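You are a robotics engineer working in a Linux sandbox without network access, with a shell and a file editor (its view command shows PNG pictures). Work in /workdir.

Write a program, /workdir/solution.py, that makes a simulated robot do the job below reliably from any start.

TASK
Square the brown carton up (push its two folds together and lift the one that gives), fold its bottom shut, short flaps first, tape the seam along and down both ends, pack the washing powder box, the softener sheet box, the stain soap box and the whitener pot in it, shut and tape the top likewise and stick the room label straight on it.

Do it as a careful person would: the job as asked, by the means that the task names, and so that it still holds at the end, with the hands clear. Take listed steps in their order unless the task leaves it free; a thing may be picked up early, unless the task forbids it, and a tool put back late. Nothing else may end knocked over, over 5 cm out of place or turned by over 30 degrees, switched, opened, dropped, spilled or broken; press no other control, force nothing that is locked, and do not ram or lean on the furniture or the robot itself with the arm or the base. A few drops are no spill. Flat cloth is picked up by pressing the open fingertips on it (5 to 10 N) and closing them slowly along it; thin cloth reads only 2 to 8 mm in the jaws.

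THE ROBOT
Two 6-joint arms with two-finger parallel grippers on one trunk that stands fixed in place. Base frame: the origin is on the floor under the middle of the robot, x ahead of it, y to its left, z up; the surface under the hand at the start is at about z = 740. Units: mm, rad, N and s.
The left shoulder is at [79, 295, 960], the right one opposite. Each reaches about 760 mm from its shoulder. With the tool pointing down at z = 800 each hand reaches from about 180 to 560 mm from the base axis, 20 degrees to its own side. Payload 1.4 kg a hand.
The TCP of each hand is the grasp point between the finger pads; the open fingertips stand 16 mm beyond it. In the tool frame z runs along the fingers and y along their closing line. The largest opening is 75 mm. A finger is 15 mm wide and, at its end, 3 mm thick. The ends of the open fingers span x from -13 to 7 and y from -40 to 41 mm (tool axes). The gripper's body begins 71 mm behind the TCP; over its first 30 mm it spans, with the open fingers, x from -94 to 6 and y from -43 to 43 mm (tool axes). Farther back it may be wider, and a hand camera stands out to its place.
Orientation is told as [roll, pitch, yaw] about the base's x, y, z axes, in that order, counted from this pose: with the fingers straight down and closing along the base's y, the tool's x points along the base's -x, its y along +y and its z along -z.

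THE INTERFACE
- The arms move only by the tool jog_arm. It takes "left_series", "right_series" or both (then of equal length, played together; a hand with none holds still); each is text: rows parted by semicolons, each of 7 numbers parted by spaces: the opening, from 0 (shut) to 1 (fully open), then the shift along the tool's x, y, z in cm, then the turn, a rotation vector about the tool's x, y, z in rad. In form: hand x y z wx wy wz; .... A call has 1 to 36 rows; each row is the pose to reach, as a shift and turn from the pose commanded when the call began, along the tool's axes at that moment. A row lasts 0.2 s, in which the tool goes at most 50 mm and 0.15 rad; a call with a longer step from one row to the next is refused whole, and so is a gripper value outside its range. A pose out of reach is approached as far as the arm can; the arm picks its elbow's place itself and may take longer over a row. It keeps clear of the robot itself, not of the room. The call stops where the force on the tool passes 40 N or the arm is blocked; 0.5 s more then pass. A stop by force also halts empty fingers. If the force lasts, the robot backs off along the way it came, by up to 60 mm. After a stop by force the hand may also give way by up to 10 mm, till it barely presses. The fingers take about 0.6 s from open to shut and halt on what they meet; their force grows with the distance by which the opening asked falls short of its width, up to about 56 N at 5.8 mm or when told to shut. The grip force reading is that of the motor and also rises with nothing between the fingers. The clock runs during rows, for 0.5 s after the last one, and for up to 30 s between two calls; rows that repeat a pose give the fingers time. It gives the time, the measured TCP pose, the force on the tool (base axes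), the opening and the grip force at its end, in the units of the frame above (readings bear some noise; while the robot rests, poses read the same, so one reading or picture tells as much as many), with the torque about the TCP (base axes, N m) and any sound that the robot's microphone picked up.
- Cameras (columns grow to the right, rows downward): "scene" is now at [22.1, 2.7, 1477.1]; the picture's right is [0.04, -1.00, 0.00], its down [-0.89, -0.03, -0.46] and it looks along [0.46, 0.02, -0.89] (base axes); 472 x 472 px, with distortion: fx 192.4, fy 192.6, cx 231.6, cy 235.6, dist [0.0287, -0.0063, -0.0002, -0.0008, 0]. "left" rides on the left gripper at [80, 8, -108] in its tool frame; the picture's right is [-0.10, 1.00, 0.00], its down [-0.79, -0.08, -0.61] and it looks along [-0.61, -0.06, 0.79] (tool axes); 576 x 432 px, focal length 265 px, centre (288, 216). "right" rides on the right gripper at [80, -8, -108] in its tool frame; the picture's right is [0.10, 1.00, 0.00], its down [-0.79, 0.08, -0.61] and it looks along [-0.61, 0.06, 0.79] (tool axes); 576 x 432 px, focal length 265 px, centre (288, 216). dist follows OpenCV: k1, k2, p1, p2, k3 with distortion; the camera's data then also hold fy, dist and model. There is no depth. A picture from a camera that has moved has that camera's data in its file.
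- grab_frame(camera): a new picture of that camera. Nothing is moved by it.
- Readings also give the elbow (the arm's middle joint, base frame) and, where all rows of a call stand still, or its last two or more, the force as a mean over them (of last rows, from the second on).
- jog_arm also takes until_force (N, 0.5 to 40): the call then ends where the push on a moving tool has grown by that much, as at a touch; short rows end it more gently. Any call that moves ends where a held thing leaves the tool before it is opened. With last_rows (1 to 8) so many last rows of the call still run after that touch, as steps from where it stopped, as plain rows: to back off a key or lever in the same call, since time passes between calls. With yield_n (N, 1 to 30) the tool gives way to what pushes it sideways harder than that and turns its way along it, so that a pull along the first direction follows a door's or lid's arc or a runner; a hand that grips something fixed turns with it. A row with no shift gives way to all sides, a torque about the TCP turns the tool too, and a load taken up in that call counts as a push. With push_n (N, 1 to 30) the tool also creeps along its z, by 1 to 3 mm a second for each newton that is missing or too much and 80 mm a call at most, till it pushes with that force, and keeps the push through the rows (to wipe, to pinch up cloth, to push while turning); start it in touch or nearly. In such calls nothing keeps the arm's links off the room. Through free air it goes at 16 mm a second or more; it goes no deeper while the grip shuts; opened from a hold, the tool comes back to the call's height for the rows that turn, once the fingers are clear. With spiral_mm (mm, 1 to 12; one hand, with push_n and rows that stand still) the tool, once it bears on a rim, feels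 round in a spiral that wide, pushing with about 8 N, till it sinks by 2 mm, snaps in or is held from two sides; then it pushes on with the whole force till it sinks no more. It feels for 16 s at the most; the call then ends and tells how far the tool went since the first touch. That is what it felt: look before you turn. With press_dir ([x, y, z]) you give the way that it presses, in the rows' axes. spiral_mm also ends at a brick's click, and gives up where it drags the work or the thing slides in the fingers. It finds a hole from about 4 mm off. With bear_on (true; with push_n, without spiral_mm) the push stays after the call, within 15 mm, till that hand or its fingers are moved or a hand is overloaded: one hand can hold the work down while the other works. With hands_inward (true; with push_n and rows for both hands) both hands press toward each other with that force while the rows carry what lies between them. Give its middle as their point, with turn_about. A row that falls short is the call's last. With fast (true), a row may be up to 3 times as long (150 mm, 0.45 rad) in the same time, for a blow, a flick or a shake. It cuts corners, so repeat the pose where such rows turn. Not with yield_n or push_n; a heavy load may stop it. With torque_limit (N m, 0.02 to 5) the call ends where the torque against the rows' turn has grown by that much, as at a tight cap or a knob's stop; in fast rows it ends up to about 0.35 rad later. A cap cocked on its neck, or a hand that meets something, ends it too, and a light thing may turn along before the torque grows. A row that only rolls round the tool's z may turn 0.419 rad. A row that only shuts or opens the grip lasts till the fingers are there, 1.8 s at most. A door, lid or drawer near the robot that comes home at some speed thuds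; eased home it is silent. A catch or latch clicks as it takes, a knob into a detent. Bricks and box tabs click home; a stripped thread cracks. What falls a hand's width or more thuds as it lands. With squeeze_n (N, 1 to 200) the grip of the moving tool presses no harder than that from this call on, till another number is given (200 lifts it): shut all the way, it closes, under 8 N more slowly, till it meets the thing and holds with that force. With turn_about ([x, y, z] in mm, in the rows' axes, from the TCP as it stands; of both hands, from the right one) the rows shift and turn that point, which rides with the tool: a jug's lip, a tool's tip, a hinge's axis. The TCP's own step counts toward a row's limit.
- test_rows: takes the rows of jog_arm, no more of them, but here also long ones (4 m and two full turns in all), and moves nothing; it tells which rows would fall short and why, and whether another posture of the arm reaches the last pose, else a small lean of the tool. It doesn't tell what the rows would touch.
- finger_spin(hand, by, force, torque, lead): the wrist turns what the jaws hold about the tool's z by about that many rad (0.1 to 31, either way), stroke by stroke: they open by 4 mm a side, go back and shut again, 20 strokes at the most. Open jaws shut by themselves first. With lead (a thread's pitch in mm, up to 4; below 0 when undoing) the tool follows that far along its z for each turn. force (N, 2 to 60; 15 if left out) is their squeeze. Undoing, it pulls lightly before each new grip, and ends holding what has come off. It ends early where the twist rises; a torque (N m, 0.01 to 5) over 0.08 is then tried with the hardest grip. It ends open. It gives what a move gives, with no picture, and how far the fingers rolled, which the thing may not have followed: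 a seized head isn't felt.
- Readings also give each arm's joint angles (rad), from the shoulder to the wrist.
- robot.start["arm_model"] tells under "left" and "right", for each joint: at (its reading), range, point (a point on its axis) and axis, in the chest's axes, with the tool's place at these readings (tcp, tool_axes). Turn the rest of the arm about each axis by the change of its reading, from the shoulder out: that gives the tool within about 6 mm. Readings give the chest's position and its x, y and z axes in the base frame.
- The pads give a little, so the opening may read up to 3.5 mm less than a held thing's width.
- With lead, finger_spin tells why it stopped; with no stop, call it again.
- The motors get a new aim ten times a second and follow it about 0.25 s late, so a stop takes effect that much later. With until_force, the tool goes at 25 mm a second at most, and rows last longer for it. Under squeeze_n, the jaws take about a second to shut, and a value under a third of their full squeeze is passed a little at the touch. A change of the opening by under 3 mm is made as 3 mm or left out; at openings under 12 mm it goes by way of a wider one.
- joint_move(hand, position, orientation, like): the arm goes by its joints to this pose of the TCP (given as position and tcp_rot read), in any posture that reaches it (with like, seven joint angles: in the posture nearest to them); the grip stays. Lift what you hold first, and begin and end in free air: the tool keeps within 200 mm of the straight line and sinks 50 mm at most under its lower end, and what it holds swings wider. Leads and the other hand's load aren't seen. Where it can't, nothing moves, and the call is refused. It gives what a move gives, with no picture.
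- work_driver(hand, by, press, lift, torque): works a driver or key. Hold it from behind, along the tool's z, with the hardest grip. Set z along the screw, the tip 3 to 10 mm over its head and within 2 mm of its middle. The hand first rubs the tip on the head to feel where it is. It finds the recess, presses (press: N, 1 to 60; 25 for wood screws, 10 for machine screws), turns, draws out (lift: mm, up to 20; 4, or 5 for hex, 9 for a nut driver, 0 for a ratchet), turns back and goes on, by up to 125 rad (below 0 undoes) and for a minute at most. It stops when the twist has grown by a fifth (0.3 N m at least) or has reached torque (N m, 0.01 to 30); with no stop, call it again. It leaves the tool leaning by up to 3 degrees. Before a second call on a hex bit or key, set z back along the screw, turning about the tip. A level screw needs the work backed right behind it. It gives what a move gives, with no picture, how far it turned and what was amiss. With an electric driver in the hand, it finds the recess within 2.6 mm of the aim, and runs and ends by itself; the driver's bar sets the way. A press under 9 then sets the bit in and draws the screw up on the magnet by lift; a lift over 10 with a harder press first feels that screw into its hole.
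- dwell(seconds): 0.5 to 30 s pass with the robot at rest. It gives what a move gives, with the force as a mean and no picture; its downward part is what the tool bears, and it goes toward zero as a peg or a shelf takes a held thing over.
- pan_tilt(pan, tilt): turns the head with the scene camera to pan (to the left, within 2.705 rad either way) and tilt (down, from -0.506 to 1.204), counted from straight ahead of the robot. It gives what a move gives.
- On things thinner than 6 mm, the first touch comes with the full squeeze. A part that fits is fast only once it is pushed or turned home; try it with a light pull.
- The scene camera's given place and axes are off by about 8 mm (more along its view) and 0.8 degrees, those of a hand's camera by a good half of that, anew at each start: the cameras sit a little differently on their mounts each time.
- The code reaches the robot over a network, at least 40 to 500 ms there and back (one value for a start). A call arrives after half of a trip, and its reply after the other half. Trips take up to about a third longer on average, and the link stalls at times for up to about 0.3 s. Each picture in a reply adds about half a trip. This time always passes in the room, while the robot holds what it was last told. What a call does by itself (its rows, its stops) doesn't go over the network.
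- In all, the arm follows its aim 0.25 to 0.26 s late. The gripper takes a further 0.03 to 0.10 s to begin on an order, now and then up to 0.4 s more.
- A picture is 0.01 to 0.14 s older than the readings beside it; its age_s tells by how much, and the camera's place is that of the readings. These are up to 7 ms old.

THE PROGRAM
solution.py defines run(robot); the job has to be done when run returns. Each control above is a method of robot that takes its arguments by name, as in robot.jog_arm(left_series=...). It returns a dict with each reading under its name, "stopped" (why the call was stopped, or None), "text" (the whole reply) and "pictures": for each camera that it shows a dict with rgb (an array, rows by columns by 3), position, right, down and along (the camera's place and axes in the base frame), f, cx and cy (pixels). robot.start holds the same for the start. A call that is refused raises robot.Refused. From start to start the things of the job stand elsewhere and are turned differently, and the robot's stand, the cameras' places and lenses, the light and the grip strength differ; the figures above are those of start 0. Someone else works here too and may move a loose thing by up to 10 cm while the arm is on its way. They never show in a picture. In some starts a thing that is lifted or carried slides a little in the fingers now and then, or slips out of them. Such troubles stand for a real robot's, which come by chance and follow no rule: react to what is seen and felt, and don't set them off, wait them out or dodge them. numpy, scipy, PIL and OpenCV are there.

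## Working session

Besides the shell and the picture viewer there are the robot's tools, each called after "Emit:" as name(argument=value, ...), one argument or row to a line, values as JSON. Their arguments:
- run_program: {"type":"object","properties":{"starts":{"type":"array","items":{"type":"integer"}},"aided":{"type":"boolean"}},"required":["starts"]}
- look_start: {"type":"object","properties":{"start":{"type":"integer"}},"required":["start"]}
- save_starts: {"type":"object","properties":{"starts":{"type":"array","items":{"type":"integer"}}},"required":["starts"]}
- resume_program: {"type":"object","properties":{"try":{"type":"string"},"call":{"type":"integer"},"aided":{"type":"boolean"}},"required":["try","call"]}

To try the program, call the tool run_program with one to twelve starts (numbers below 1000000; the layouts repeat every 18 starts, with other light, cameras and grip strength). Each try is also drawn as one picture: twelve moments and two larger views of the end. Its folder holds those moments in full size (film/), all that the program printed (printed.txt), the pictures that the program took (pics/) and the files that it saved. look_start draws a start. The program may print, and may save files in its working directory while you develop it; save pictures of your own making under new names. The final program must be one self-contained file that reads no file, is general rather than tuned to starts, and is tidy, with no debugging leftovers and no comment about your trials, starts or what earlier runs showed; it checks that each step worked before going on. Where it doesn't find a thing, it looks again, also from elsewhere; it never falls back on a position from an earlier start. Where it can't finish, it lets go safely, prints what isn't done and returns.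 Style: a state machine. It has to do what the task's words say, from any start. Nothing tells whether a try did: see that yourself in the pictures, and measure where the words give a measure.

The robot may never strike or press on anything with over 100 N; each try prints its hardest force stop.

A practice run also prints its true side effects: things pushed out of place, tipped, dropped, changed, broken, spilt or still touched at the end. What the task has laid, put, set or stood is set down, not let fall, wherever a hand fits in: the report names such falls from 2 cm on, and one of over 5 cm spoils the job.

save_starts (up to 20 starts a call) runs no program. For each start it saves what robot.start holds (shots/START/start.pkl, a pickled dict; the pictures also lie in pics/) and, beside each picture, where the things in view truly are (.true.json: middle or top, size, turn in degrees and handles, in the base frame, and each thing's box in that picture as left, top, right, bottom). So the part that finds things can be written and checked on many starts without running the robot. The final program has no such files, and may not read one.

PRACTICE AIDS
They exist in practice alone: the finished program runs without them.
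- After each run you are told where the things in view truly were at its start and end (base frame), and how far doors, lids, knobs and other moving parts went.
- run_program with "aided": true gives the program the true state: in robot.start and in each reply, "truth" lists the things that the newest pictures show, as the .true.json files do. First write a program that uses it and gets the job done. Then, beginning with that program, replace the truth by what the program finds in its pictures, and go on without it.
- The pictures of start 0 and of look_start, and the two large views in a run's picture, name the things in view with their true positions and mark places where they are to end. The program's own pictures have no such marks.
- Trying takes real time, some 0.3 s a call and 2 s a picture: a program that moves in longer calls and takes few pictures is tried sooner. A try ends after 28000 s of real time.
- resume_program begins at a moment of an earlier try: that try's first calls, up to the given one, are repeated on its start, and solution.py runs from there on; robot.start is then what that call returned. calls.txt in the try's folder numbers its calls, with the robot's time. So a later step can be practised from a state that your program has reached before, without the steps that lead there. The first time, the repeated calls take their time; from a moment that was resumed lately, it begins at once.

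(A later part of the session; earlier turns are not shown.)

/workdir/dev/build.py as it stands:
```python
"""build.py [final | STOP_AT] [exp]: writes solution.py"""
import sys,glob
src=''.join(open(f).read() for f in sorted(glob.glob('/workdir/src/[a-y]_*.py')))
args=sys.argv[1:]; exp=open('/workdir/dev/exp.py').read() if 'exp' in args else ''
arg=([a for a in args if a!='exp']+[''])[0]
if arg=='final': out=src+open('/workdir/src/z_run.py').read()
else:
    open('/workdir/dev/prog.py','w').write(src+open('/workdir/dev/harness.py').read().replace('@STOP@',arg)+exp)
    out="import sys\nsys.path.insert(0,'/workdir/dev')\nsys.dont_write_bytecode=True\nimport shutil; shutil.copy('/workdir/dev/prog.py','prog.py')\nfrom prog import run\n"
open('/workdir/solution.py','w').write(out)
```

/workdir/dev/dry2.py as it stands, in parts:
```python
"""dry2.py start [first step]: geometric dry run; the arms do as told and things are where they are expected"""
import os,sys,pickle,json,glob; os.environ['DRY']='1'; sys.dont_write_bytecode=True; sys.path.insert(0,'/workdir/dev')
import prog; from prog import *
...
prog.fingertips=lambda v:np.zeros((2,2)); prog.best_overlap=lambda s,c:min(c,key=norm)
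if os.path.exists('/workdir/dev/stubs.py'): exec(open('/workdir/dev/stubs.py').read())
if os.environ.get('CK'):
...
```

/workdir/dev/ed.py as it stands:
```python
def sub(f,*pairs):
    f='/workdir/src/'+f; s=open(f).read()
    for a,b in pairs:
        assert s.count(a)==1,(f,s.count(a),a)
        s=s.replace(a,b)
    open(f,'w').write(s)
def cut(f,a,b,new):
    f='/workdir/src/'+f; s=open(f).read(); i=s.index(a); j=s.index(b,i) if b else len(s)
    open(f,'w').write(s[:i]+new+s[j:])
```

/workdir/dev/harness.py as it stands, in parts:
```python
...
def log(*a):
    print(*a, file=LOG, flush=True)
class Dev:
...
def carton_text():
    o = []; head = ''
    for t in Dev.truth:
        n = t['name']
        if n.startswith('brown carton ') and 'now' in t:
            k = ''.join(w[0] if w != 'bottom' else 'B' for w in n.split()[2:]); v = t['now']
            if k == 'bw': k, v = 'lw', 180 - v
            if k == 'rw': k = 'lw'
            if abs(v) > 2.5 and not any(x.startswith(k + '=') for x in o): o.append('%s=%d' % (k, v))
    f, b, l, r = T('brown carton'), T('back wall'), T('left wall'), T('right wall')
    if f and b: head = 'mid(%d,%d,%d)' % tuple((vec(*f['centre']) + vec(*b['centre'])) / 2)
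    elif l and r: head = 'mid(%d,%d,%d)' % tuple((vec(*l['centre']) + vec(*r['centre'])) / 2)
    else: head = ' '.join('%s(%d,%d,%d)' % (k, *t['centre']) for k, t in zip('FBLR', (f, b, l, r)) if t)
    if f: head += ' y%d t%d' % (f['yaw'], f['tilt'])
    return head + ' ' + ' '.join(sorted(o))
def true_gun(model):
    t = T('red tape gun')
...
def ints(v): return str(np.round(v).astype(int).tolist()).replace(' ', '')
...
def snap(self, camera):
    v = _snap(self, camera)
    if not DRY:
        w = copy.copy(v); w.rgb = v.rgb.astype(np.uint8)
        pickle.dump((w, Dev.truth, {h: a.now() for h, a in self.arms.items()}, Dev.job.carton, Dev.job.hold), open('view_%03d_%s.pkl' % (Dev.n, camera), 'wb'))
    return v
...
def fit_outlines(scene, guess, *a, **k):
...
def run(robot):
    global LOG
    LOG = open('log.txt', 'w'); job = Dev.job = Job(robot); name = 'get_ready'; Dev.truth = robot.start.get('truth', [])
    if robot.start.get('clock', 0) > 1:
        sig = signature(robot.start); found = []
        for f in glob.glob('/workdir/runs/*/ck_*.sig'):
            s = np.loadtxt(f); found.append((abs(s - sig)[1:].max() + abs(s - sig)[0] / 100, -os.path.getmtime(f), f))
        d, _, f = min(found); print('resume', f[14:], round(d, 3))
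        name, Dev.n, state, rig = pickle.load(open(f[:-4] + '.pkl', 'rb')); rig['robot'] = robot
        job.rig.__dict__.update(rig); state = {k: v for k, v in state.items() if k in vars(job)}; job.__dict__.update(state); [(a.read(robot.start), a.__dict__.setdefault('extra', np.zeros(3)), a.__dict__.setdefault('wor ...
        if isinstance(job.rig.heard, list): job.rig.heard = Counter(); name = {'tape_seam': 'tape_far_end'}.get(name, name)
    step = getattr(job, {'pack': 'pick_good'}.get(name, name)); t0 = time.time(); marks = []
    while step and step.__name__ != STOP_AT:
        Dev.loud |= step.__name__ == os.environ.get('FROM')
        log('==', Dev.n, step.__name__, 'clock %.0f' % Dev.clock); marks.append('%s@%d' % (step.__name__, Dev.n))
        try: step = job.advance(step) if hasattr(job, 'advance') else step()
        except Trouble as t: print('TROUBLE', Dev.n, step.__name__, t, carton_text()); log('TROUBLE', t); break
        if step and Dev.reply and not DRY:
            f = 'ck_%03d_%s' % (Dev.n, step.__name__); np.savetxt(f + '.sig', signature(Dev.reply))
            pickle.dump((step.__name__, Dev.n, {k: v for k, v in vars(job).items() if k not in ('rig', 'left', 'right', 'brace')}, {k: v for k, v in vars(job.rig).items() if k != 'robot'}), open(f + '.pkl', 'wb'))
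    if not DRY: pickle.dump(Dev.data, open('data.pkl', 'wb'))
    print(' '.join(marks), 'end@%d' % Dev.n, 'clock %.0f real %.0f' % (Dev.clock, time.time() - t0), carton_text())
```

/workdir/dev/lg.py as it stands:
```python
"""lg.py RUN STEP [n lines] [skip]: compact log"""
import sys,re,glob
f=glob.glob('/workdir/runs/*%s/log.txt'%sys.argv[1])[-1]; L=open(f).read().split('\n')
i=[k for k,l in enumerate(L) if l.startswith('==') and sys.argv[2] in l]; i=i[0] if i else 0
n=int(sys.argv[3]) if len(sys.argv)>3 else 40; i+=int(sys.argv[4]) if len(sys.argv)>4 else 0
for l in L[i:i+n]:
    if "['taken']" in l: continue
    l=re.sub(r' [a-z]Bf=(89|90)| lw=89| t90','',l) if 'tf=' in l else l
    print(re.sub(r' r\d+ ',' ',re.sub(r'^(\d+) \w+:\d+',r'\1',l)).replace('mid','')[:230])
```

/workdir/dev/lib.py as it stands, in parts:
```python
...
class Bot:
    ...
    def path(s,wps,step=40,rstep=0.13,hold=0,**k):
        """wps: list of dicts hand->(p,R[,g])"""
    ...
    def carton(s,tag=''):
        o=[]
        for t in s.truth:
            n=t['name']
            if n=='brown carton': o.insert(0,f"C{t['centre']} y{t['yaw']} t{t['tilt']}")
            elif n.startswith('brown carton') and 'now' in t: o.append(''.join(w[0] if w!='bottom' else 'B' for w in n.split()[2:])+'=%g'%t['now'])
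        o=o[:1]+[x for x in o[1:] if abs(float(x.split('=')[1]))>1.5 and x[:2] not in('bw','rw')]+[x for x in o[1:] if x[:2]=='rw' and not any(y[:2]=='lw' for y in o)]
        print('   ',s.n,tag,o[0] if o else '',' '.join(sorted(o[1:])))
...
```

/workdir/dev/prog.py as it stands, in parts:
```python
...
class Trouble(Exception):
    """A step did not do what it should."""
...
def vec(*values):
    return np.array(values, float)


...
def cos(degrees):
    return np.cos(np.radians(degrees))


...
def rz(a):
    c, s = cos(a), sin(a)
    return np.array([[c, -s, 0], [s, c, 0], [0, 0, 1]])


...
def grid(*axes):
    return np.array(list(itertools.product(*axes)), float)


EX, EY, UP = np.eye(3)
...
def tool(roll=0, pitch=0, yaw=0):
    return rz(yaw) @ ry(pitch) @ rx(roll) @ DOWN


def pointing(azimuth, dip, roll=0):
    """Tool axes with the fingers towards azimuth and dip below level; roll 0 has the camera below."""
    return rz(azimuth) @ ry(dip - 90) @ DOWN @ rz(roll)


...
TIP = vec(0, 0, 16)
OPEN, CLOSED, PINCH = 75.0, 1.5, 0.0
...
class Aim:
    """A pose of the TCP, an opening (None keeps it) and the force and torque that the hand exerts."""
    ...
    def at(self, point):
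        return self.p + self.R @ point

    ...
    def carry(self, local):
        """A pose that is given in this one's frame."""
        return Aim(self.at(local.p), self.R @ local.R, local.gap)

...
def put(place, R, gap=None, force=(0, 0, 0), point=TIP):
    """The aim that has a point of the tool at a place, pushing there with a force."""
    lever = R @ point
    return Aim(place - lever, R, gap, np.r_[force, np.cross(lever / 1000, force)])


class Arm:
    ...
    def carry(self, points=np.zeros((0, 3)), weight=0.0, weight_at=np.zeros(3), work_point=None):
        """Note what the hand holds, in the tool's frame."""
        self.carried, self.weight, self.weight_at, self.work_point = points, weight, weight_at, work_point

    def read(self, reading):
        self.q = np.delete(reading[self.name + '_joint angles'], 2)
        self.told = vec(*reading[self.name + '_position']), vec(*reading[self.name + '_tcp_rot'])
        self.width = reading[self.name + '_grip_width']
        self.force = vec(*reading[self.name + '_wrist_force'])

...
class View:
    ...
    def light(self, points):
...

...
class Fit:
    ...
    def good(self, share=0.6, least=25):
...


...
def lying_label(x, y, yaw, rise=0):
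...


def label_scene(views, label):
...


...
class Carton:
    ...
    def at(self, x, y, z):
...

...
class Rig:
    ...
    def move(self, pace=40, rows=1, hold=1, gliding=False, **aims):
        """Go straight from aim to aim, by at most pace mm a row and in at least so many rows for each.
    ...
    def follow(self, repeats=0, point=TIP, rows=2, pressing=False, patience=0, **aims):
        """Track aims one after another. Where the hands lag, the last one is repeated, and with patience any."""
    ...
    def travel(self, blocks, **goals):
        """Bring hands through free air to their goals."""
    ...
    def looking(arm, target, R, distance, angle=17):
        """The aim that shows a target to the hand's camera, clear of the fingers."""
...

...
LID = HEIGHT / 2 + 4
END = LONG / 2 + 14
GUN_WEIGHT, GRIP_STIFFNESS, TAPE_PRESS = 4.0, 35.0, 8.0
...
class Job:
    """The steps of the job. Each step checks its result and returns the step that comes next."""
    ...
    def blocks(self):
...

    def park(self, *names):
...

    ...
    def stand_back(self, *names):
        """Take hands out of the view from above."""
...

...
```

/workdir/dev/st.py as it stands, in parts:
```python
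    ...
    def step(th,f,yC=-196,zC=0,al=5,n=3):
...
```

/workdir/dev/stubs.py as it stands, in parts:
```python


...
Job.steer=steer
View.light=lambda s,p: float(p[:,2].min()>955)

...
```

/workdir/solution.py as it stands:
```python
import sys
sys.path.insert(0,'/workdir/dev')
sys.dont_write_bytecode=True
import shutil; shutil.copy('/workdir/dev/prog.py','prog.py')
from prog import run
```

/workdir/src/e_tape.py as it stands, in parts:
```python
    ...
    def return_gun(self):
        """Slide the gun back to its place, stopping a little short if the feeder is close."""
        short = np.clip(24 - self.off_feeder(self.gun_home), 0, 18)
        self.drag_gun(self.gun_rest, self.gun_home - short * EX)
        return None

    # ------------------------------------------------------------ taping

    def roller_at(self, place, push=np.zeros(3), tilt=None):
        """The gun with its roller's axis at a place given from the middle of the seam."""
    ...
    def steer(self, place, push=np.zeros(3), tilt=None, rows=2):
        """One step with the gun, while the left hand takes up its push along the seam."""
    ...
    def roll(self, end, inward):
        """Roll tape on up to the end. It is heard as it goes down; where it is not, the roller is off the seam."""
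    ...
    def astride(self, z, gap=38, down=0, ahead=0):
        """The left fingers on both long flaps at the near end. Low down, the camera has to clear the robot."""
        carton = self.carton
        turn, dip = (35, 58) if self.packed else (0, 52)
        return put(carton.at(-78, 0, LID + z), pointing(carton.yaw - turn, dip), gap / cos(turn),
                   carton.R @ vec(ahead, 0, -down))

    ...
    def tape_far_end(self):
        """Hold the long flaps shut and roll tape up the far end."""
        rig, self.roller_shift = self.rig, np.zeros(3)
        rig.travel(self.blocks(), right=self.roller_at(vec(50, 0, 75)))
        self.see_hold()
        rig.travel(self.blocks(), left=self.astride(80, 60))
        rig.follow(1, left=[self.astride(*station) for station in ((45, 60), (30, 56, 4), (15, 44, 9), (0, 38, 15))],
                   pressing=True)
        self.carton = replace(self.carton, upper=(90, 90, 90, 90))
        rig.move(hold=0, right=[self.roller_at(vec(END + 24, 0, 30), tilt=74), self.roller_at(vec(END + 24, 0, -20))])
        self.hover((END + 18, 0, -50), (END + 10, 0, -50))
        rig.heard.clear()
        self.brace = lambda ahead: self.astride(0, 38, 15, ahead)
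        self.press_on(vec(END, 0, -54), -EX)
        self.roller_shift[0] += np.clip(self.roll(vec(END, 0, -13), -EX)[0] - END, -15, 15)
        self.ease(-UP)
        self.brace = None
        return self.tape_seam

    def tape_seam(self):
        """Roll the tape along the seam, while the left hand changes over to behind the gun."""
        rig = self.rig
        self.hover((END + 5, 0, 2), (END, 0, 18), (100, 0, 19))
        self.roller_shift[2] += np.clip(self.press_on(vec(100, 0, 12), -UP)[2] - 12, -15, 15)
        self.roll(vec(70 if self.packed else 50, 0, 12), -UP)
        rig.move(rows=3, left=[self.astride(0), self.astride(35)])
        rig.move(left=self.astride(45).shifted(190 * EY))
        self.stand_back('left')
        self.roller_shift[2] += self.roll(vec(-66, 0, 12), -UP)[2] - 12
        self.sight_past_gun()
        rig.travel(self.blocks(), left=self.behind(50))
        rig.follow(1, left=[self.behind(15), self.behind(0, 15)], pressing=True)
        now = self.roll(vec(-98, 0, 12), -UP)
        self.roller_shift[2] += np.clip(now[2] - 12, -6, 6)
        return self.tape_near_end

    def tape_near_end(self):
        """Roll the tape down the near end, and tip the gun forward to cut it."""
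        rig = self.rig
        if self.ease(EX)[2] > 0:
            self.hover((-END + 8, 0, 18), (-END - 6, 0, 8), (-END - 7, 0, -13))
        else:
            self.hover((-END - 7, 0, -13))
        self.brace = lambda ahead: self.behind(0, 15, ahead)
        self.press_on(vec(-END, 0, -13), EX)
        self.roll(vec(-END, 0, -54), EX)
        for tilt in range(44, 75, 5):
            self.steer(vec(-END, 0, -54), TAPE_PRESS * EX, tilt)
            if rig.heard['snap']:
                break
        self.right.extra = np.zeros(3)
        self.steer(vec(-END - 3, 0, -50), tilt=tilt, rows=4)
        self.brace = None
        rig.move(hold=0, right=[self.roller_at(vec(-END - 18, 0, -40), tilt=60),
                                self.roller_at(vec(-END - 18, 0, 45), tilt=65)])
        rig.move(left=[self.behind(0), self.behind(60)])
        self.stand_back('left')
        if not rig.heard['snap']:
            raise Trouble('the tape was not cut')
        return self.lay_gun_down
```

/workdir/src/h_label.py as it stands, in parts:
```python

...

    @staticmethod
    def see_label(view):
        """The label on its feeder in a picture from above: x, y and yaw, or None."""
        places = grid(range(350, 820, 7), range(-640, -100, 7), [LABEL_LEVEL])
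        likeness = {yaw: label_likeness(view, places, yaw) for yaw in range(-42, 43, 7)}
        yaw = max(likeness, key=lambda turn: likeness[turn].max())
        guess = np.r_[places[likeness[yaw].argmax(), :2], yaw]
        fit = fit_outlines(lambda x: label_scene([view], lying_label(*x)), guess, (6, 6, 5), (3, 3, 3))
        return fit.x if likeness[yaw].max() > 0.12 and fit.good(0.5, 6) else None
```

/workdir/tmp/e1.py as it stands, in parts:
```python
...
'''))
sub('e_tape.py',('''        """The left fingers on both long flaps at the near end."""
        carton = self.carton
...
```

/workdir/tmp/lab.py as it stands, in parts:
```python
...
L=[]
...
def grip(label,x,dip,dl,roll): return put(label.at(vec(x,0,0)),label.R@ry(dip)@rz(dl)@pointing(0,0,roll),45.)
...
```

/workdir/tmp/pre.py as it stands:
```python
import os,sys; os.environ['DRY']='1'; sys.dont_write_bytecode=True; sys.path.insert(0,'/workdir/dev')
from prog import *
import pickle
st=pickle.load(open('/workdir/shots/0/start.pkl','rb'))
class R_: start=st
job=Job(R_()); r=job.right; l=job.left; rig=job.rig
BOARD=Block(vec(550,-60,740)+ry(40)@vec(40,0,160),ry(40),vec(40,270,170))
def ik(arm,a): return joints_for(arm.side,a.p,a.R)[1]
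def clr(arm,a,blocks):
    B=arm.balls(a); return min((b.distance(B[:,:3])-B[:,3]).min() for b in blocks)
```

```bash
cd /workdir && cat > tmp/e2.py <<'E'
import sys; sys.path.insert(0,'/workdir/dev')
from ed import *
sub('e_tape.py',('put(carton.at(-78, 0, LID + z), pointing(carton.yaw - turn, dip), gap / cos(turn),','put(carton.at(x, 0, LID + z), pointing(carton.yaw - turn, dip), gap / cos(turn),'),
('turn, dip = (35, 58) if self.packed else (0, 52)','x, turn, dip = (-68, 35, 58) if self.packed else (-78, 0, 52)'),
('vec(70 if self.packed else 50, 0, 12)','vec(78 if self.packed else 50, 0, 12)'),
('right=self.roller_at(vec(50, 0, 75)))','right=self.roller_at(vec(70, 0, 75)))'),
('''        self.roll(vec(-END, 0, -54), EX)
        for tilt in range(44, 75, 5):
            self.steer(vec(-END, 0, -54), TAPE_PRESS * EX, tilt)
''','''        self.roll(vec(-END, 0, -36), EX)
        for z, tilt in ((-46, 36), (-54, 36), (-54, 39), *((-54, tilt) for tilt in range(44, 75, 5))):
            self.steer(vec(-END, 0, z), TAPE_PRESS * EX, tilt)
'''),
('''        return None

    # ------------------------------------------------------------ taping''','''        return self.take_label

    # ------------------------------------------------------------ taping'''))
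open('/workdir/src/h_label.py','a').write('''
    @staticmethod
    def label_grip(label, x, z, dip, gap=PINCH):
        """The right fingertips at a place in the label's frame, one over the other and pointing along it."""
        return put(label.at(vec(x, 0, z)), label.R @ pointing(0, dip, -90), gap)

    def take_label(self):
        """Pinch the end of the label that overhangs the feeder, and peel the label off."""
        rig = self.rig
        self.park('right')
        place = self.see_label(rig.snap('scene'))
        if place is None:
            raise Trouble('the label is not to be seen')
        self.label = place
        label = lying_label(*place)
        rig.travel(self.blocks(), right=self.label_grip(label, -90, 75, 38, 50))
        fit = fit_outlines(lambda x: label_scene([view], lying_label(*x)), np.r_[place, 0], (12, 12, 3, 8),
                           (25, 16, 10, 6, 4, 3)) if (view := rig.snap('right')) else None
        label = lying_label(*fit.x)
        rig.move(pace=20, hold=0, right=self.label_grip(label, -80, 10, 28, 50))
        rig.follow(1, right=[self.label_grip(label, x, 2, 28, 50) for x in (-70, -55, -41)])
        rig.snap('right')
        rig.grip(self.right)
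        rig.snap('right')
        rig.move(pace=12, right=[self.label_grip(label, -41 + 0.5 * s, 2 + 0.87 * s, 28 + s / 5) for s in (20, 50, 80, 125)])
        rig.snap('right')
        rig.snap('scene')
        return self.stick_label

    def stick_label(self):
        return None
''')
E
python tmp/e2.py; cat > dev/exp.py <<'E'

def label_text():
    return ' '.join('%s%s y%d t%d' % (t['name'][:6], ints(vec(*t['centre'])), t['yaw'], t.get('tilt', 0)) for t in Dev.truth if 'label' in t['name'])
carton_text = label_text
_cal = Job.calibrate
def calibrate(self):
    _cal(self); return self.take_label
Job.calibrate = calibrate
def stick_label(self):
    rig = self.rig; C = Aim(vec(400, -20, 845), rz(-20))
    for z, dip in ((110, 50), (70, 30)):
        rig.travel(self.blocks(), right=self.label_grip(C, -41, z, dip), left=rig.looking(self.left, C.at(vec(0, 0, 70)), pointing(-110, 35), 260))
        for c in ('scene', 'left', 'right'): rig.snap(c)
        log(label_text()); log([t for t in Dev.truth if t['name'] == 'room label'])
Job.stick_label = stick_label
E
python dev/build.py exp && for s in 4 0; do python dev/dry2.py $s | cut -c1-200; done
```

```text
    park:1009 l ik 0.06@0/33 [0.16, 0.12, 1.54, 1.48, 1.58, 0.18]
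    take_labe:2009 r ik 0.01@35/37 [-0.51, 0.22, 2.28, -0.14, 1.04, -2.05]
    take_labe:2013 r ik 0.03@0/4 [-0.52, 0.29, 2.34, -0.3, 1.01, -2.03]
    stick_lab:2222 l ik -0.07@31/33 [0.26, 0.67, 1.0, 1.61, 0.62, -1.73]; arms 17
    stick_lab:2222 l ik -0.07@2/6 [0.26, 0.67, 1.0, 1.61, 0.62, -1.73]; arms 14
get_ready@0 calibrate@5 take_label@39 stick_label@54 end@62 clock 147 real 2 
    stick_lab:2222 l ik -0.07@24/26 [0.26, 0.67, 1.0, 1.61, 0.62, -1.73]; arms 17
    stick_lab:2222 l ik -0.07@1/6 [0.26, 0.67, 1.0, 1.61, 0.62, -1.73]; arms 14
get_ready@0 calibrate@6 take_label@40 stick_label@54 end@62 clock 147 real 2 
```

```bash
cd /workdir && sed -i 's/self.label_grip(label, -90, 75, 38, 50)/self.label_grip(label, -75, 75, 28, 50)/' src/h_label.py && sed -i 's/pointing(-110, 35), 260/pointing(-100, 25), 330/' dev/exp.py && python dev/build.py exp && for s in 4 0 5; do python dev/dry2.py $s | cut -c1-200; done
```

```text
    park:1009 l ik 0.06@0/33 [0.16, 0.12, 1.54, 1.48, 1.58, 0.18]
    stick_lab:2222 l ik -0.11@31/33 [-0.01, 0.58, 1.29, 1.65, 0.47, -1.99]
    stick_lab:2222 l ik -0.11@4/6 [-0.01, 0.58, 1.29, 1.65, 0.47, -1.99]
get_ready@0 calibrate@5 take_label@39 stick_label@54 end@62 clock 147 real 2 
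    stick_lab:2222 l ik -0.11@24/26 [-0.01, 0.58, 1.29, 1.65, 0.47, -1.99]
    stick_lab:2222 l ik -0.11@0/6 [-0.01, 0.58, 1.29, 1.65, 0.47, -1.99]
get_ready@0 calibrate@6 take_label@40 stick_label@54 end@62 clock 147 real 2 
    plan stick_lab:2222 ['right', 'left'] spare -1
    stick_lab:2222 r room 4 f-B; l ik -0.11@28/30 [-0.01, 0.58, 1.29, 1.65, 0.47, -1.99]
    stick_lab:2222 l ik -0.11@0/6 [-0.01, 0.58, 1.29, 1.65, 0.47, -1.99]
get_ready@0 calibrate@6 take_label@38 stick_label@52 end@60 clock 142 real 2 
```

```bash
cd /workdir && sed -i 's/pointing(-100, 25), 330/pointing(-85, 25), 330/' dev/exp.py && python dev/build.py exp && python dev/dry2.py 4 | cut -c1-200
```

```text
    park:1009 l ik 0.06@0/33 [0.16, 0.12, 1.54, 1.48, 1.58, 0.18]
    stick_lab:2222 arms 45
    stick_lab:2222 arms 45
get_ready@0 calibrate@5 take_label@39 stick_label@54 end@62 clock 148 real 2 
```

Emit:
run_program(
  starts=[4,16],
  aided=true,
)

```text
start 4: the program ran to its end; ended at 128 s after 63 calls; force stops 0; side effects: kit label is still touched; picture: runs/119_start4/film.png
truly, at the start (base frame, mm): brown carton middle [338.0, -48.0, 742.0], turned -110.0 degrees; washing powder box middle [328.0, 229.0, 760.0], turned 9.0 degrees; brown carton inside top [299.0, -34.0, 818.0], turned -110.0 degrees; softener sheet box middle [315.0, 313.0, 757.0], turned 9.0 degrees; stain soap box middle [259.0, 397.0, 757.0], turned 9.0 degrees; whitener pot middle [344.0, 410.0, 764.0], turned 9.0 degrees; room label middle [580.0, -457.0, 815.0], turned -79.0 degrees; brown carton left wall middle [350.0, -15.0, 748.0], turned to 2.0 degrees (shut 90.0, open 0.0); brown carton back wall middle [287.0, -189.0, 751.0], turned to 178.0 degrees (shut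 90.0, open 0.0); brown carton front bottom flap middle [257.0, -19.0, 742.0], turned to 0.0 degrees (shut 90.0, open 0.0); brown carton left bottom flap middle [273.0, 13.0, 748.0], turned to 0.0 degrees (shut 90.0, open 0.0); brown carton front top flap middle [419.0, -78.0, 742.0], turned to 0.0 degrees (shut 90.0, open 0.0); brown carton left top flap middle [428.0, -43.0, 748.0], turned to 0.0 degrees (shut 90.0, open 0.0); brown carton back bottom flap middle [206.0, -160.0, 751.0], turned to 0.0 degrees (shut 90.0, open 0.0); brown carton back top flap middle [368.0, -219.0, 751.0], turned to 0.0 degrees (shut 90.0, open 0.0); goods tray middle [315.0, 316.0, 746.0], turned 9.0 degrees
truly, at the end (base frame, mm): washing powder box middle [328.0, 229.0, 760.0], turned 9.0 degrees; brown carton inside top [299.0, -34.0, 818.0], turned -110.0 degrees; softener sheet box middle [315.0, 313.0, 757.0], turned 9.0 degrees; stain soap box middle [259.0, 397.0, 757.0], turned 9.0 degrees; whitener pot middle [344.0, 410.0, 764.0], turned 9.0 degrees; room label middle [389.0, -22.0, 886.0], turned -111.0 degrees; brown carton left wall middle [350.0, -15.0, 748.0], turned to 2.0 degrees (shut 90.0, open 0.0); brown carton left bottom flap middle [273.0, 13.0, 748.0], turned to 0.0 degrees (shut 90.0, open 0.0); brown carton left top flap middle [428.0, -43.0, 748.0], turned to 0.0 degrees (shut 90.0, open 0.0); brown carton front bottom flap middle [257.0, -19.0, 742.0], turned to 0.0 degrees (shut 90.0, open 0.0); brown carton front top flap middle [419.0, -78.0, 742.0], turned to 0.0 degrees (shut 90.0, open 0.0); brown carton back wall middle [287.0, -189.0, 751.0], turned to 178.0 degrees (shut 90.0, open 0.0); brown carton back bottom flap middle [206.0, -160.0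, 751.0], turned to 0.0 degrees (shut 90.0, open 0.0); brown carton back top flap middle [368.0, -219.0, 751.0], turned to 0.0 degrees (shut 90.0, open 0.0); goods tray middle [315.0, 316.0, 746.0], turned 9.0 degrees; carton leaflet middle [624.0, 74.0, 873.0], turned -106.0 degrees
truly, parts that move: brown carton left wall turns from 90 (shut) to 0 (open) degrees: 2 at the start, 2 to 2 on the way, 2 at the end; brown carton back wall turns from 90 (shut) to 0 (open) degrees: 178 at the start, 178 to 178 on the way, 178 at the end; brown carton front bottom flap turns from 90 (shut) to 0 (open) degrees: 0 at the start, 0 to 0 on the way, 0 at the end; brown carton left bottom flap turns from 90 (shut) to 0 (open) degrees: 0 at the start, 0 to 0 on the way, 0 at the end; brown carton front top flap turns from 90 (shut) to 0 (open) degrees: 0 at the start, 0 to 0 on the way, 0 at the end; brown carton left top flap turns from 90 (shut) to 0 (open) degrees: 0 at the start, 0 to 0 on the way, 0 at the end; brown carton back bottom flap turns from 90 (shut) to 0 (open) degrees: 0 at the start, 0 to 0 on the way, 0 at the end; brown carton back top flap turns from 90 (shut) to 0 (open) degrees: 0 at the start, 0 to 0 on the way, 0 at the end
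get_ready@0 calibrate@5 take_label@40 stick_label@55 end@63 clock 128 real 133 room l[389,-22,886] y-111 t43

start 16: the program ran to its end; ended at 116 s after 50 calls; force stops 0; side effects: kit label is still touched; picture: runs/119_start16/film.png
truly, at the start (base frame, mm): brown carton middle [456.0, -47.0, 742.0], turned -105.0 degrees; washing powder box middle [554.0, 195.0, 760.0], turned 40.0 degrees; brown carton inside top [415.0, -36.0, 818.0], turned -105.0 degrees; softener sheet box middle [499.0, 261.0, 757.0], turned 40.0 degrees; stain soap box middle [408.0, 303.0, 757.0], turned 40.0 degrees; whitener pot middle [474.0, 358.0, 764.0], turned 40.0 degrees; room label middle [721.0, -442.0, 815.0], turned -113.0 degrees; brown carton back bottom flap middle [333.0, -169.0, 751.0], turned to 0.0 degrees (shut 90.0, open 0.0); brown carton front bottom flap middle [373.0, -25.0, 742.0], turned to 0.0 degrees (shut 90.0, open 0.0); brown carton left bottom flap middle [385.0, 8.0, 748.0], turned to 0.0 degrees (shut 90.0, open 0.0); brown carton back wall middle [417.0, -192.0, 751.0], turned to 178.0 degrees (shut 90.0, open 0.0); brown carton left wall middle [465.0, -13.0, 748.0], turned to 2.0 degrees (shut 90.0, open 0.0); brown carton back top flap middle [500.0, -214.0, 751.0], turned to 0.0 degrees (shut 90.0, open 0.0); brown carton front top flap middle [539.0, -70.0, 742.0], turned to 0.0 degrees (shut 90.0, open 0.0); brown carton left top flap middle [545.0, -35.0, 748.0], turned to 0.0 degrees (shut 90.0, open 0.0); goods tray middle [497.0, 263.0, 746.0], turned 40.0 degrees
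truly, at the end (base frame, mm): washing powder box middle [554.0, 195.0, 760.0], turned 40.0 degrees; brown carton inside top [415.0, -36.0, 818.0], turned -105.0 degrees; softener sheet box middle [499.0, 261.0, 757.0], turned 40.0 degrees; stain soap box middle [408.0, 303.0, 757.0], turned 40.0 degrees; whitener pot middle [474.0, 358.0, 764.0], turned 40.0 degrees; room label middle [724.0, -442.0, 824.0], turned -113.0 degrees; label feeder middle [745.0, -452.0, 777.0], turned -113.0 degrees; red tape gun middle [474.0, -422.0, 769.0], turned 11.0 degrees; brown carton back top flap middle [500.0, -214.0, 751.0], turned to 0.0 degrees (shut 90.0, open 0.0); brown carton back wall middle [417.0, -192.0, 751.0], turned to 178.0 degrees (shut 90.0, open 0.0); brown carton front top flap middle [539.0, -70.0, 742.0], turned to 0.0 degrees (shut 90.0, open 0.0); carton leaflet middle [814.0, -58.0, 873.0], turned -89.0 degrees; brown carton left top flap middle [545.0, -35.0, 748.0], turned to 0.0 degrees (shut 90.0, open 0.0); brown carton back bottom flap middle [333.0, -169.0, 751.0], turned to 0.0 degrees (shut 90.0, open 0.0); goods tray middle [497.0, 263.0, 746.0], turned 40.0 degrees
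truly, parts that move: brown carton back bottom flap turns from 90 (shut) to 0 (open) degrees: 0 at the start, 0 to 0 on the way, 0 at the end; brown carton front bottom flap turns from 90 (shut) to 0 (open) degrees: 0 at the start, 0 to 0 on the way, 0 at the end; brown carton left bottom flap turns from 90 (shut) to 0 (open) degrees: 0 at the start, 0 to 0 on the way, 0 at the end; brown carton back wall turns from 90 (shut) to 0 (open) degrees: 178 at the start, 178 to 178 on the way, 178 at the end; brown carton left wall turns from 90 (shut) to 0 (open) degrees: 2 at the start, 2 to 2 on the way, 2 at the end; brown carton back top flap turns from 90 (shut) to 0 (open) degrees: 0 at the start, 0 to 0 on the way, 0 at the end; brown carton front top flap turns from 90 (shut) to 0 (open) degrees: 0 at the start, 0 to 0 on the way, 0 at the end; brown carton left top flap turns from 90 (shut) to 0 (open) degrees: 0 at the start, 0 to 0 on the way, 0 at the end
take_label: the right hand cannot reach [ 715. -455.  920.]
TROUBLE 50 take_label the right hand cannot reach [ 715. -455.  920.] room l[724,-442,824] y-113 t0 label [745,-452,777] y-113 t0
get_ready@0 calibrate@5 take_label@39 end@50 clock 116 real 108 room l[724,-442,824] y-113 t0 label [745,-452,777] y-113 t0
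```

```bash
cd /workdir && python dev/lg.py 119_start4 take_label 40 | cut -c1-420; python dev/lg.py 119_start16 take_label 20 | cut -c1-200; ls runs/119_start4/pics | tail -24 | grep png | tr '\n' ' '; ls runs/119_start4/*.jpg | tail -3; cat dev/mont.py | head -12
```

```text
== 40 take_label clock 96
   fit see_label:1992 [ 578.6 -446.7   11.7] 14 / 14 room l[580,-457,815] y-79 t0 label [606,-452,777] y-79 t0
44 r[505,-461,890] e[-1,1,0] w50 F5 room l[580,-457,815] y-79 t0 label [606,-452,777] y-79 t0
   fit take_labe:2010 [ 585.3 -451.8   11.9   -3.4] 47 / 53 room l[580,-457,815] y-79 t0 label [606,-452,777] y-79 t0
46 r[508,-468,823] e[1,0,1] w50 F5 room l[580,-457,815] y-79 t0 label [606,-452,777] y-79 t0
47 r[517,-465,817] e[0,1,3] w50 F7 room l[580,-457,815] y-79 t0 label [606,-452,777] y-79 t0
48 r[534,-464,817] e[2,0,5] w50 F7 room l[580,-457,815] y-79 t0 label [606,-452,777] y-79 t0
49 r[546,-461,815] e[2,-1,6] w50 F6 room l[580,-457,815] y-79 t0 label [606,-452,777] y-79 t0
51 r[548,-462,819] e[4,-1,10] w0 F8 room l[582,-457,824] y-79 t0 label [606,-452,777] y-79 t0
53 r[607,-447,929] e[1,0,6] w0 F9 room l[618,-449,896] y-79 t63 label [606,-452,777] y-79 t0
== 55 stick_label clock 118
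56 r[358,-4,957] e[-3,2,2] w0 F11 l[377,160,979] e[1,1,-2] w75 F4 room l[379,-17,920] y-111 t59
room l[379,-18,920] y-111 t58
[{'name': 'room label', 'centre': [379.0, -18.0, 920.0], 'size': [76.0, 114.0, 0.0], 'yaw': -111.0, 'tilt': 58, 'foot_top_z': [873.0, 968.0]}]
60 r[359,-4,917] e[-3,2,2] w0 F3 l[377,160,979] e[0,0,-2] w75 F4 room l[389,-22,887] y-111 t43
room l[389,-22,886] y-111 t43
[{'name': 'room label', 'centre': [389.0, -22.0, 886.0], 'size': [76.0, 114.0, 0.0], 'yaw': -111.0, 'tilt': 43, 'foot_top_z': [850.0, 923.0]}]

== 39 take_label clock 100
   fit see_label:1992 [ 729.6 -451.1  -22.8] 12 / 12 room l[721,-442,815] y-113 t0
42 r[660,-419,887] e[-1,3,-3] w50 F2 room l[721,-442,815] y-113 t0 label [745,-452,777] y-113 t0
   fit take_labe:2010 [ 715.2 -455.   -24.1    1.4] 51 / 59 room l[721,-442,815] y-113 t0 label [745,-452,777] y-113 t0
44 r[641,-421,824] e[-2,1,-3] w50 F3 room l[721,-442,815] y-113 t0 label [745,-452,777] y-113 t0
45 r[653,-425,823] e[2,2,5] w50 F9 room l[721,-442,815] y-113 t0 label [745,-452,777] y-113 t0
46 r[666,-433,823] e[2,1,8] w50 F9 room l[721,-442,815] y-113 t0 label [745,-452,777] y-113 t0
47 r[678,-437,820] e[1,2,7] w50 F10 room l[721,-442,815] y-113 t0 label [745,-452,777] y-113 t0
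49 r[680,-438,825] e[4,1,13] w0 F13 room l[724,-442,824] y-113 t0 label [745,-452,777] y-113 t0
50 r[680,-438,825] e[4,1,13] w0 F13 room l[724,-442,824] y-113 t0 label [745,-452,777] y-113 t0
TROUBLE the right hand cannot reach [ 715. -455.  920.]

053_scene.png 057_right.png 062_right.png 065_right.png 067_right.png 068_scene.png 071_scene.png 072_left.png 073_right.png 075_scene.png 076_left.png 077_right.png runs/119_start4/fit_040_04_see_label.jpg
runs/119_start4/fit_042_05_see_label.jpg
runs/119_start4/fit_045_06_take_labe.jpg
import sys,cv2,numpy as np,glob,os
# usage: mont.py out cols scale files...
out,cols,sc=sys.argv[1],int(sys.argv[2]),float(sys.argv[3])
ims=[]
for f in sys.argv[4:]:
    im=cv2.imread(f)
    if 'right' in os.path.basename(f) or 'left' in os.path.basename(f): im=im[::-1,::-1].copy()
    im=cv2.resize(im,None,fx=sc,fy=sc,interpolation=cv2.INTER_CUBIC if sc>1 else cv2.INTER_AREA)
    cv2.putText(im,os.path.basename(f)[:-4],(4,16),0,0.55,(0,255,255),2)
    ims.append(im)
H=max(i.shape[0] for i in ims);W=max(i.shape[1] for i in ims)
rows=(len(ims)+cols-1)//cols
```

```bash
cd /workdir && P=runs/119_start4/pics; python dev/mont.py tmp/m.png 3 0.75 $P/057_right.png $P/062_right.png $P/065_right.png $P/067_right.png $P/072_left.png $P/073_right.png $P/076_left.png $P/077_right.png $P/075_scene.png
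```

```text
(no output)
```

View /workdir/tmp/m.png

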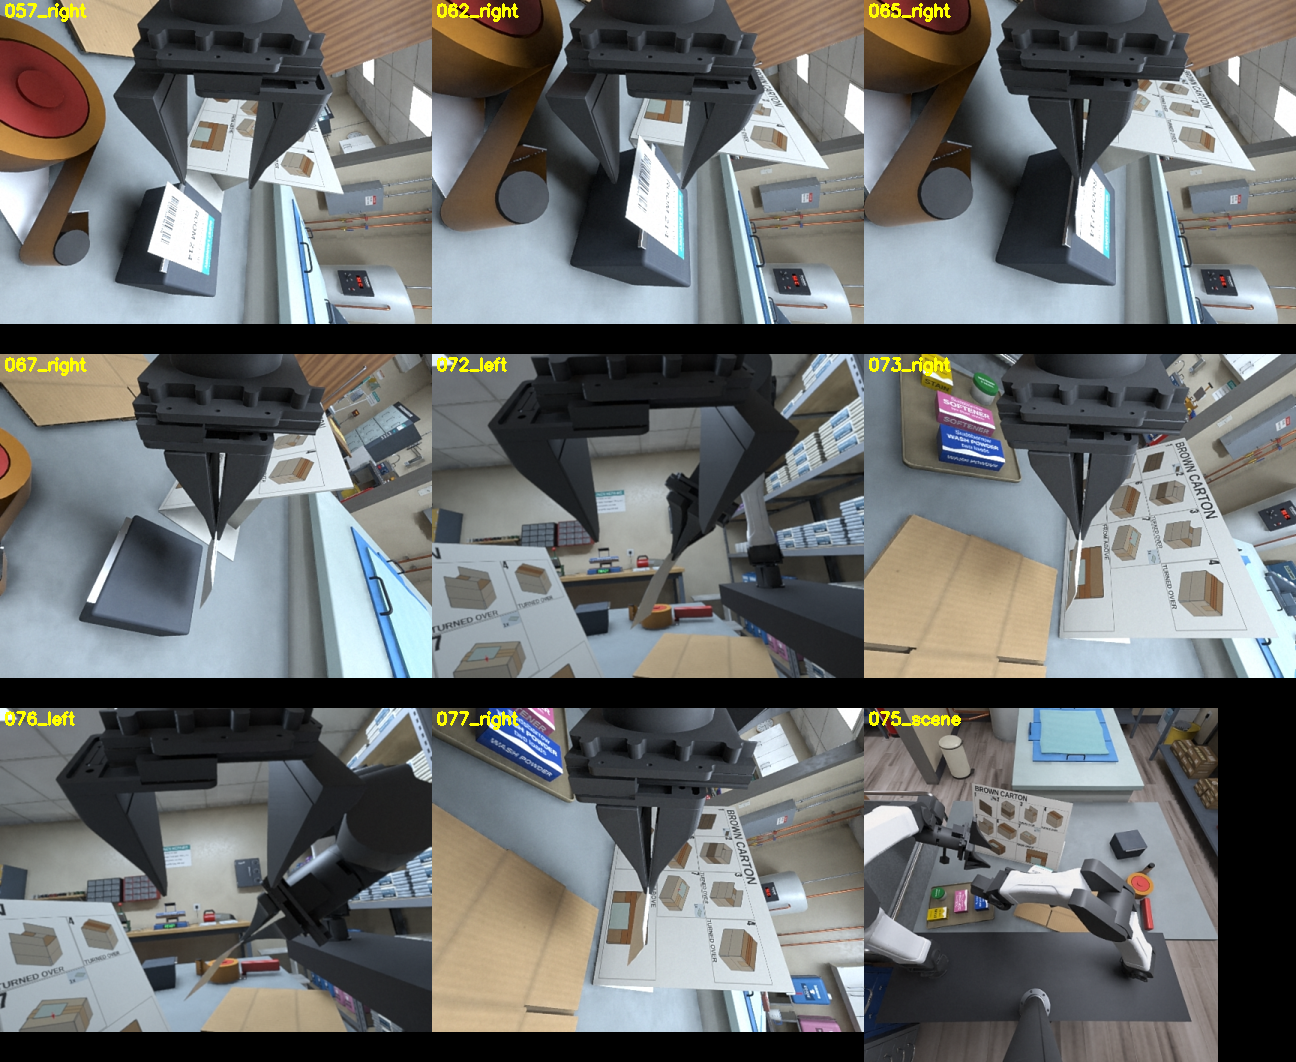

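```bash
cd /workdir && cat > tmp/lab2.py <<'E'
exec(open('/workdir/tmp/lab.py').read().split('print(ints(L))')[0])
for dip in (22,25,28,31):
    o=[]
    for x,z in ((-75,75),(-80,10),(-41,2),(-41,35),(-55,70)):
        m=[ik(r,job.label_grip(lying_label(*p[1:]),x,z,dip)) for p in L]; o.append('%5.2f@%d'%(min(m),L[np.argmin(m)][0]))
    print(dip,*o)
E
python tmp/lab2.py
```

```text
22  0.15@7 -0.03@9  0.09@9  0.19@7  0.17@7
25  0.12@7  0.11@7  0.15@7  0.15@7  0.14@7
28  0.09@7  0.08@7  0.12@7  0.12@7  0.11@7
31  0.06@7  0.05@7  0.10@7  0.10@7  0.08@7
```

```bash
cd /workdir && cat > tmp/e3.py <<'E'
import sys; sys.path.insert(0,'/workdir/dev')
from ed import *
cut('h_label.py','    @staticmethod\n    def label_grip',None,'''    @staticmethod
    def label_grip(label, x, z, gap=PINCH, dip=25):
        """The right fingertips at a place in the label's frame, one over the other and pointing along it."""
        return put(label.at(vec(x, 0, z)), label.R @ pointing(0, dip, -90), gap)

    def take_label(self):
        """Pinch the end of the label that overhangs the feeder, and lift the label off."""
        rig = self.rig
        self.park('right')
        place = self.see_label(rig.snap('scene'))
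        if place is None:
            raise Trouble('the label is not to be seen')
        rig.travel(self.blocks(), right=self.label_grip(lying_label(*place), -75, 75, 50))
        view = rig.snap('right')
        fit = fit_outlines(lambda x: label_scene([view], lying_label(*x)), np.r_[place, 0], (12, 12, 3, 8),
                           (25, 16, 10, 6, 4, 3))
        if not fit.good(0.5, 15):
            raise Trouble('the label is not where it was')
        label = lying_label(*fit.x)
        rig.move(pace=20, hold=0, right=self.label_grip(label, -80, 10, 50))
        rig.follow(1, right=[self.label_grip(label, x, 0, 50) for x in (-70, -55, -41)])
        rig.grip(self.right)
        rig.move(pace=12, right=[self.label_grip(label, -38, 30), self.label_grip(label, -50, 85)])
        if rig.snap('right').light(label.p + grid((20, 35), (-30, -20), [0]) @ label.R.T) > 0.9:
            raise Trouble('the label is still on the feeder')
        hanging = grid([0], (-38, 38), [0]), grid([80], (-38, 38), [-70])
        self.right.carry(np.vstack(hanging) @ pointing(0, 25, -90) + TIP)
        return self.stick_label

    def dab(self, spot, x, z, force=0, gap=CLOSED):
        """The left fingers over a place on the label."""
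        return put(spot.at(vec(x, 0, z)), spot.R @ pointing(-75, 50), gap, -force * UP)

    def stick_label(self):
        """Lay the label on the carton from its free end on, and hold it there while the right hand lets go."""
        rig, carton = self.rig, self.carton
        spot = Aim(carton.at(0, 26, LID - 4), carton.R)
        rig.travel(self.blocks(), right=self.label_grip(spot, -15, 105, dip=30))
        self.right.carry()
        rig.follow(1, right=[self.label_grip(spot, -15, 85, dip=30)])
        rig.follow(right=[self.label_grip(spot, x, z, dip=30) for x, z in
                          ((-15, 72), (-18, 60), (-26, 46), (-34, 32), (-40, 18), (-43, 6))], rows=3)
        rig.snap('right')
        rig.travel(self.blocks(), left=self.dab(spot, 10, 50))
        rig.snap('left')
        rig.follow(left=[self.dab(spot, 10, 15), self.dab(spot, 10, 0, 8)], pressing=True)
        rig.snap('left')
        rig.move(rows=4, right=self.label_grip(spot, -43, 10, 14, 30))
        rig.snap('left')
        rig.move(pace=10, right=self.label_grip(spot, -80, 16, 14, 30))
        rig.snap('left')
        rig.move(right=self.label_grip(spot, -85, 90, 14, 30), left=self.dab(spot, 10, 50))
        self.park()
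        rig.snap('scene')
        return self.press_label

    def press_label(self):
        rig, carton = self.rig, self.carton
        spot = Aim(carton.at(0, 26, LID - 4), carton.R)

        def dab(x, z, force=0):
            return put(spot.at(vec(x, 0, z)), spot.R @ tool(0, -10), 44, -force * UP)

        rig.travel(self.blocks(), left=dab(0, 60))
        for x in (0, 22, 44, -22, -44):
            rig.follow(left=[dab(x, 22)])
            rig.follow(left=[dab(x, 0, 6)], rows=3, pressing=True)
            rig.move(left=dab(x, 22), hold=0)
        rig.move(left=dab(x, 70), hold=0)
        self.park('left')
        rig.snap('scene')
        return None
''')
s=open('/workdir/dev/harness.py').read()
s=s.replace("""    return head + ' ' + ' '.join(sorted(o))
""","""    if Dev.job and 'label' in Dev.step:
        o = ['%s%s y%d t%d %s' % (t['name'][:6], ints(vec(*t['centre'])), t['yaw'], t.get('tilt', 0), ints(t.get('foot_top_z', []))) for t in Dev.truth if t['name'] == 'room label']
    return head + ' ' + ' '.join(sorted(o))
""").replace("        Dev.loud |= ","        Dev.step = step.__name__; Dev.loud |= ")
open('/workdir/dev/harness.py','w').write(s)
s=open('/workdir/dev/stubs.py').read()
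s=s.replace("View.light=lambda s,p: float(p[:,2].min()>955)","View.light=lambda s,p: float(p[:,2].min()>955)")
open('/workdir/dev/stubs.py','w').write(s)
E
python tmp/e3.py; python dev/build.py; CK=116_start16/ck_*fold_long_top python dev/dry2.py 4 2>&1 | cut -c1-200 | uniq | tail -22
```

```text
    fold_long:1980 arms 41
    fold_long:1980 arms 37
    leave_lon:1436 arms 53
    hover:1609 r room 4 l-M
    hover:1609 r room -13 l-M
    hover:1609 r room -14 l-M
    press_on:1615 r room -10 l-M
    press_on:1616 r room -4 l-M
    roll:1630 r room -3 l-M
    tape_near:1713 r room -3 l-M
    tape_near:1713 r room -2 l-M; r cmd 12
    tape_near:1713 r room 2 l-M
    plan stick_lab:2032 ['right'] spare -7
    stick_lab:2040 arms 41
    stick_lab:2040 arms 32
    stick_lab:2042 arms 25
    stick_lab:2044 arms 32
    stick_lab:2046 arms 41
    plan park:1009 ['left', 'right'] spare -14
    plan park:1009 ['right'] spare -8
    park:1009 arms 47
fold_long_top_flaps@0 take_gun@32 tape_far_end@40 tape_seam@58 tape_near_end@83 lay_gun_down@101 return_gun@107 take_label@117 stick_label@129 press_label@153 end@173 clock 322 real 6  
```

```bash
cd /workdir && sed -i 's/self.dab(spot, 10, /self.dab(spot, 22, /g; s/spot.R @ pointing(-75, 50), gap/spot.R @ pointing(-85, 50), gap/' src/h_label.py && python - <<'E'
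import sys; sys.path.insert(0,'/workdir/dev')
from ed import *
sub('h_label.py',("left=self.dab(spot, 22, 50))\n        self.park()\n","left=self.dab(spot, 22, 50))\n        self.stand_back('left')\n        self.park('right')\n"))
E
python dev/build.py; CK=116_start16/ck_*fold_long_top python dev/dry2.py 4 2>&1 | cut -c1-200 | uniq | tail -9
```

```text
    tape_near:1713 r room -2 l-M; r cmd 12
    tape_near:1713 r room 2 l-M
    plan stick_lab:2032 ['right'] spare -7
    stick_lab:2040 arms 50
    stick_lab:2042 arms 45
    stick_lab:2044 arms 51
    stick_lab:2046 arms 24
    stand_bac:1165 arms 28
fold_long_top_flaps@0 take_gun@32 tape_far_end@40 tape_seam@58 tape_near_end@83 lay_gun_down@101 return_gun@107 take_label@117 stick_label@129 press_label@153 end@173 clock 319 real 4  
```

```bash
cd /workdir && python - <<'E'
import sys; sys.path.insert(0,'/workdir/dev')
from ed import *
sub('h_label.py',("        rig.move(right=self.label_grip(spot, -85, 90, 14, 30), left=self.dab(spot, 22, 50))\n        self.stand_back('left')\n","        rig.move(left=self.dab(spot, 22, 50), hold=0)\n        self.stand_back('left')\n        rig.move(right=self.label_grip(spot, -85, 90, 14, 30), hold=0)\n"))
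E
python dev/build.py; CK=116_start16/ck_*fold_long_top python dev/dry2.py 4 2>&1 | cut -c1-200 | uniq | tail -6
```

```text
    tape_near:1713 r room 2 l-M
    plan stick_lab:2032 ['right'] spare -7
    stick_lab:2040 arms 50
    stick_lab:2042 arms 45
    stick_lab:2044 arms 51
fold_long_top_flaps@0 take_gun@32 tape_far_end@40 tape_seam@58 tape_near_end@83 lay_gun_down@101 return_gun@107 take_label@117 stick_label@129 press_label@154 end@174 clock 320 real 4  
```

Emit:
resume_program(
  try="116_start16",
  call=434,
  aided=true,
)

```text
start 16: the program ran to its end; ended at 1088 s after 192 calls; force stops 0; side effects: none; picture: runs/120_start16/film.png
truly, at the start (base frame, mm): brown carton middle [456.0, -47.0, 742.0], turned -105.0 degrees; washing powder box middle [554.0, 195.0, 760.0], turned 40.0 degrees; brown carton inside top [415.0, -36.0, 818.0], turned -105.0 degrees; softener sheet box middle [499.0, 261.0, 757.0], turned 40.0 degrees; stain soap box middle [408.0, 303.0, 757.0], turned 40.0 degrees; whitener pot middle [474.0, 358.0, 764.0], turned 40.0 degrees; room label middle [721.0, -442.0, 815.0], turned -113.0 degrees; brown carton back bottom flap middle [333.0, -169.0, 751.0], turned to 0.0 degrees (shut 90.0, open 0.0); brown carton front bottom flap middle [373.0, -25.0, 742.0], turned to 0.0 degrees (shut 90.0, open 0.0); brown carton left bottom flap middle [385.0, 8.0, 748.0], turned to 0.0 degrees (shut 90.0, open 0.0); brown carton back wall middle [417.0, -192.0, 751.0], turned to 178.0 degrees (shut 90.0, open 0.0); brown carton left wall middle [465.0, -13.0, 748.0], turned to 2.0 degrees (shut 90.0, open 0.0); brown carton back top flap middle [500.0, -214.0, 751.0], turned to 0.0 degrees (shut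 90.0, open 0.0); brown carton front top flap middle [539.0, -70.0, 742.0], turned to 0.0 degrees (shut 90.0, open 0.0); brown carton left top flap middle [545.0, -35.0, 748.0], turned to 0.0 degrees (shut 90.0, open 0.0); goods tray middle [497.0, 263.0, 746.0], turned 40.0 degrees
truly, at the end (base frame, mm): brown carton middle [403.0, 46.0, 790.0], turned -20.0 degrees; room label middle [387.0, -7.0, 840.0], turned -110.0 degrees; red tape gun middle [480.0, -423.0, 769.0], turned 9.0 degrees; goods tray middle [497.0, 265.0, 746.0], turned 39.0 degrees; brown carton back wall middle [356.0, -100.0, 790.0], turned to 92.6 degrees (shut 90.0, open 0.0)
truly, parts that move: brown carton back bottom flap turns from 90 (shut) to 0 (open) degrees: 0 at the start, 0 to 90.1 on the way, 90 at the end; brown carton front bottom flap turns from 90 (shut) to 0 (open) degrees: 0 at the start, 0 to 0 on the way, 0 at the end; brown carton left bottom flap turns from 90 (shut) to 0 (open) degrees: 0 at the start, 0 to 0 on the way, 0 at the end; brown carton back wall turns from 90 (shut) to 0 (open) degrees: 178 at the start, 92.6 to 178 on the way, 92.6 at the end; brown carton left wall turns from 90 (shut) to 0 (open) degrees: 2 at the start, 2 to 87.4 on the way, 87.4 at the end; brown carton back top flap turns from 90 (shut) to 0 (open) degrees: 0 at the start, 0 to 90.3 on the way, 90.2 at the end; brown carton front top flap turns from 90 (shut) to 0 (open) degrees: 0 at the start, -1.4 to 90.4 on the way, 90.3 at the end; brown carton left top flap turns from 90 (shut) to 0 (open) degrees: 0 at the start, 0 to 90.7 on the way, 90 at the end
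resume 116_start16/ck_434_fold_long_top_flaps.sig 0.001
fold_long_top_flaps@434 take_gun@467 tape_far_end@478 tape_seam@498 tape_near_end@535 lay_gun_down@552 return_gun@558 take_label@570 stick_label@581 press_label@606 end@626 clock 1088 real 531 mid(379,-27,790) y-20 t90 room l[387,-7,840] y-110 t0 [839,840]
```

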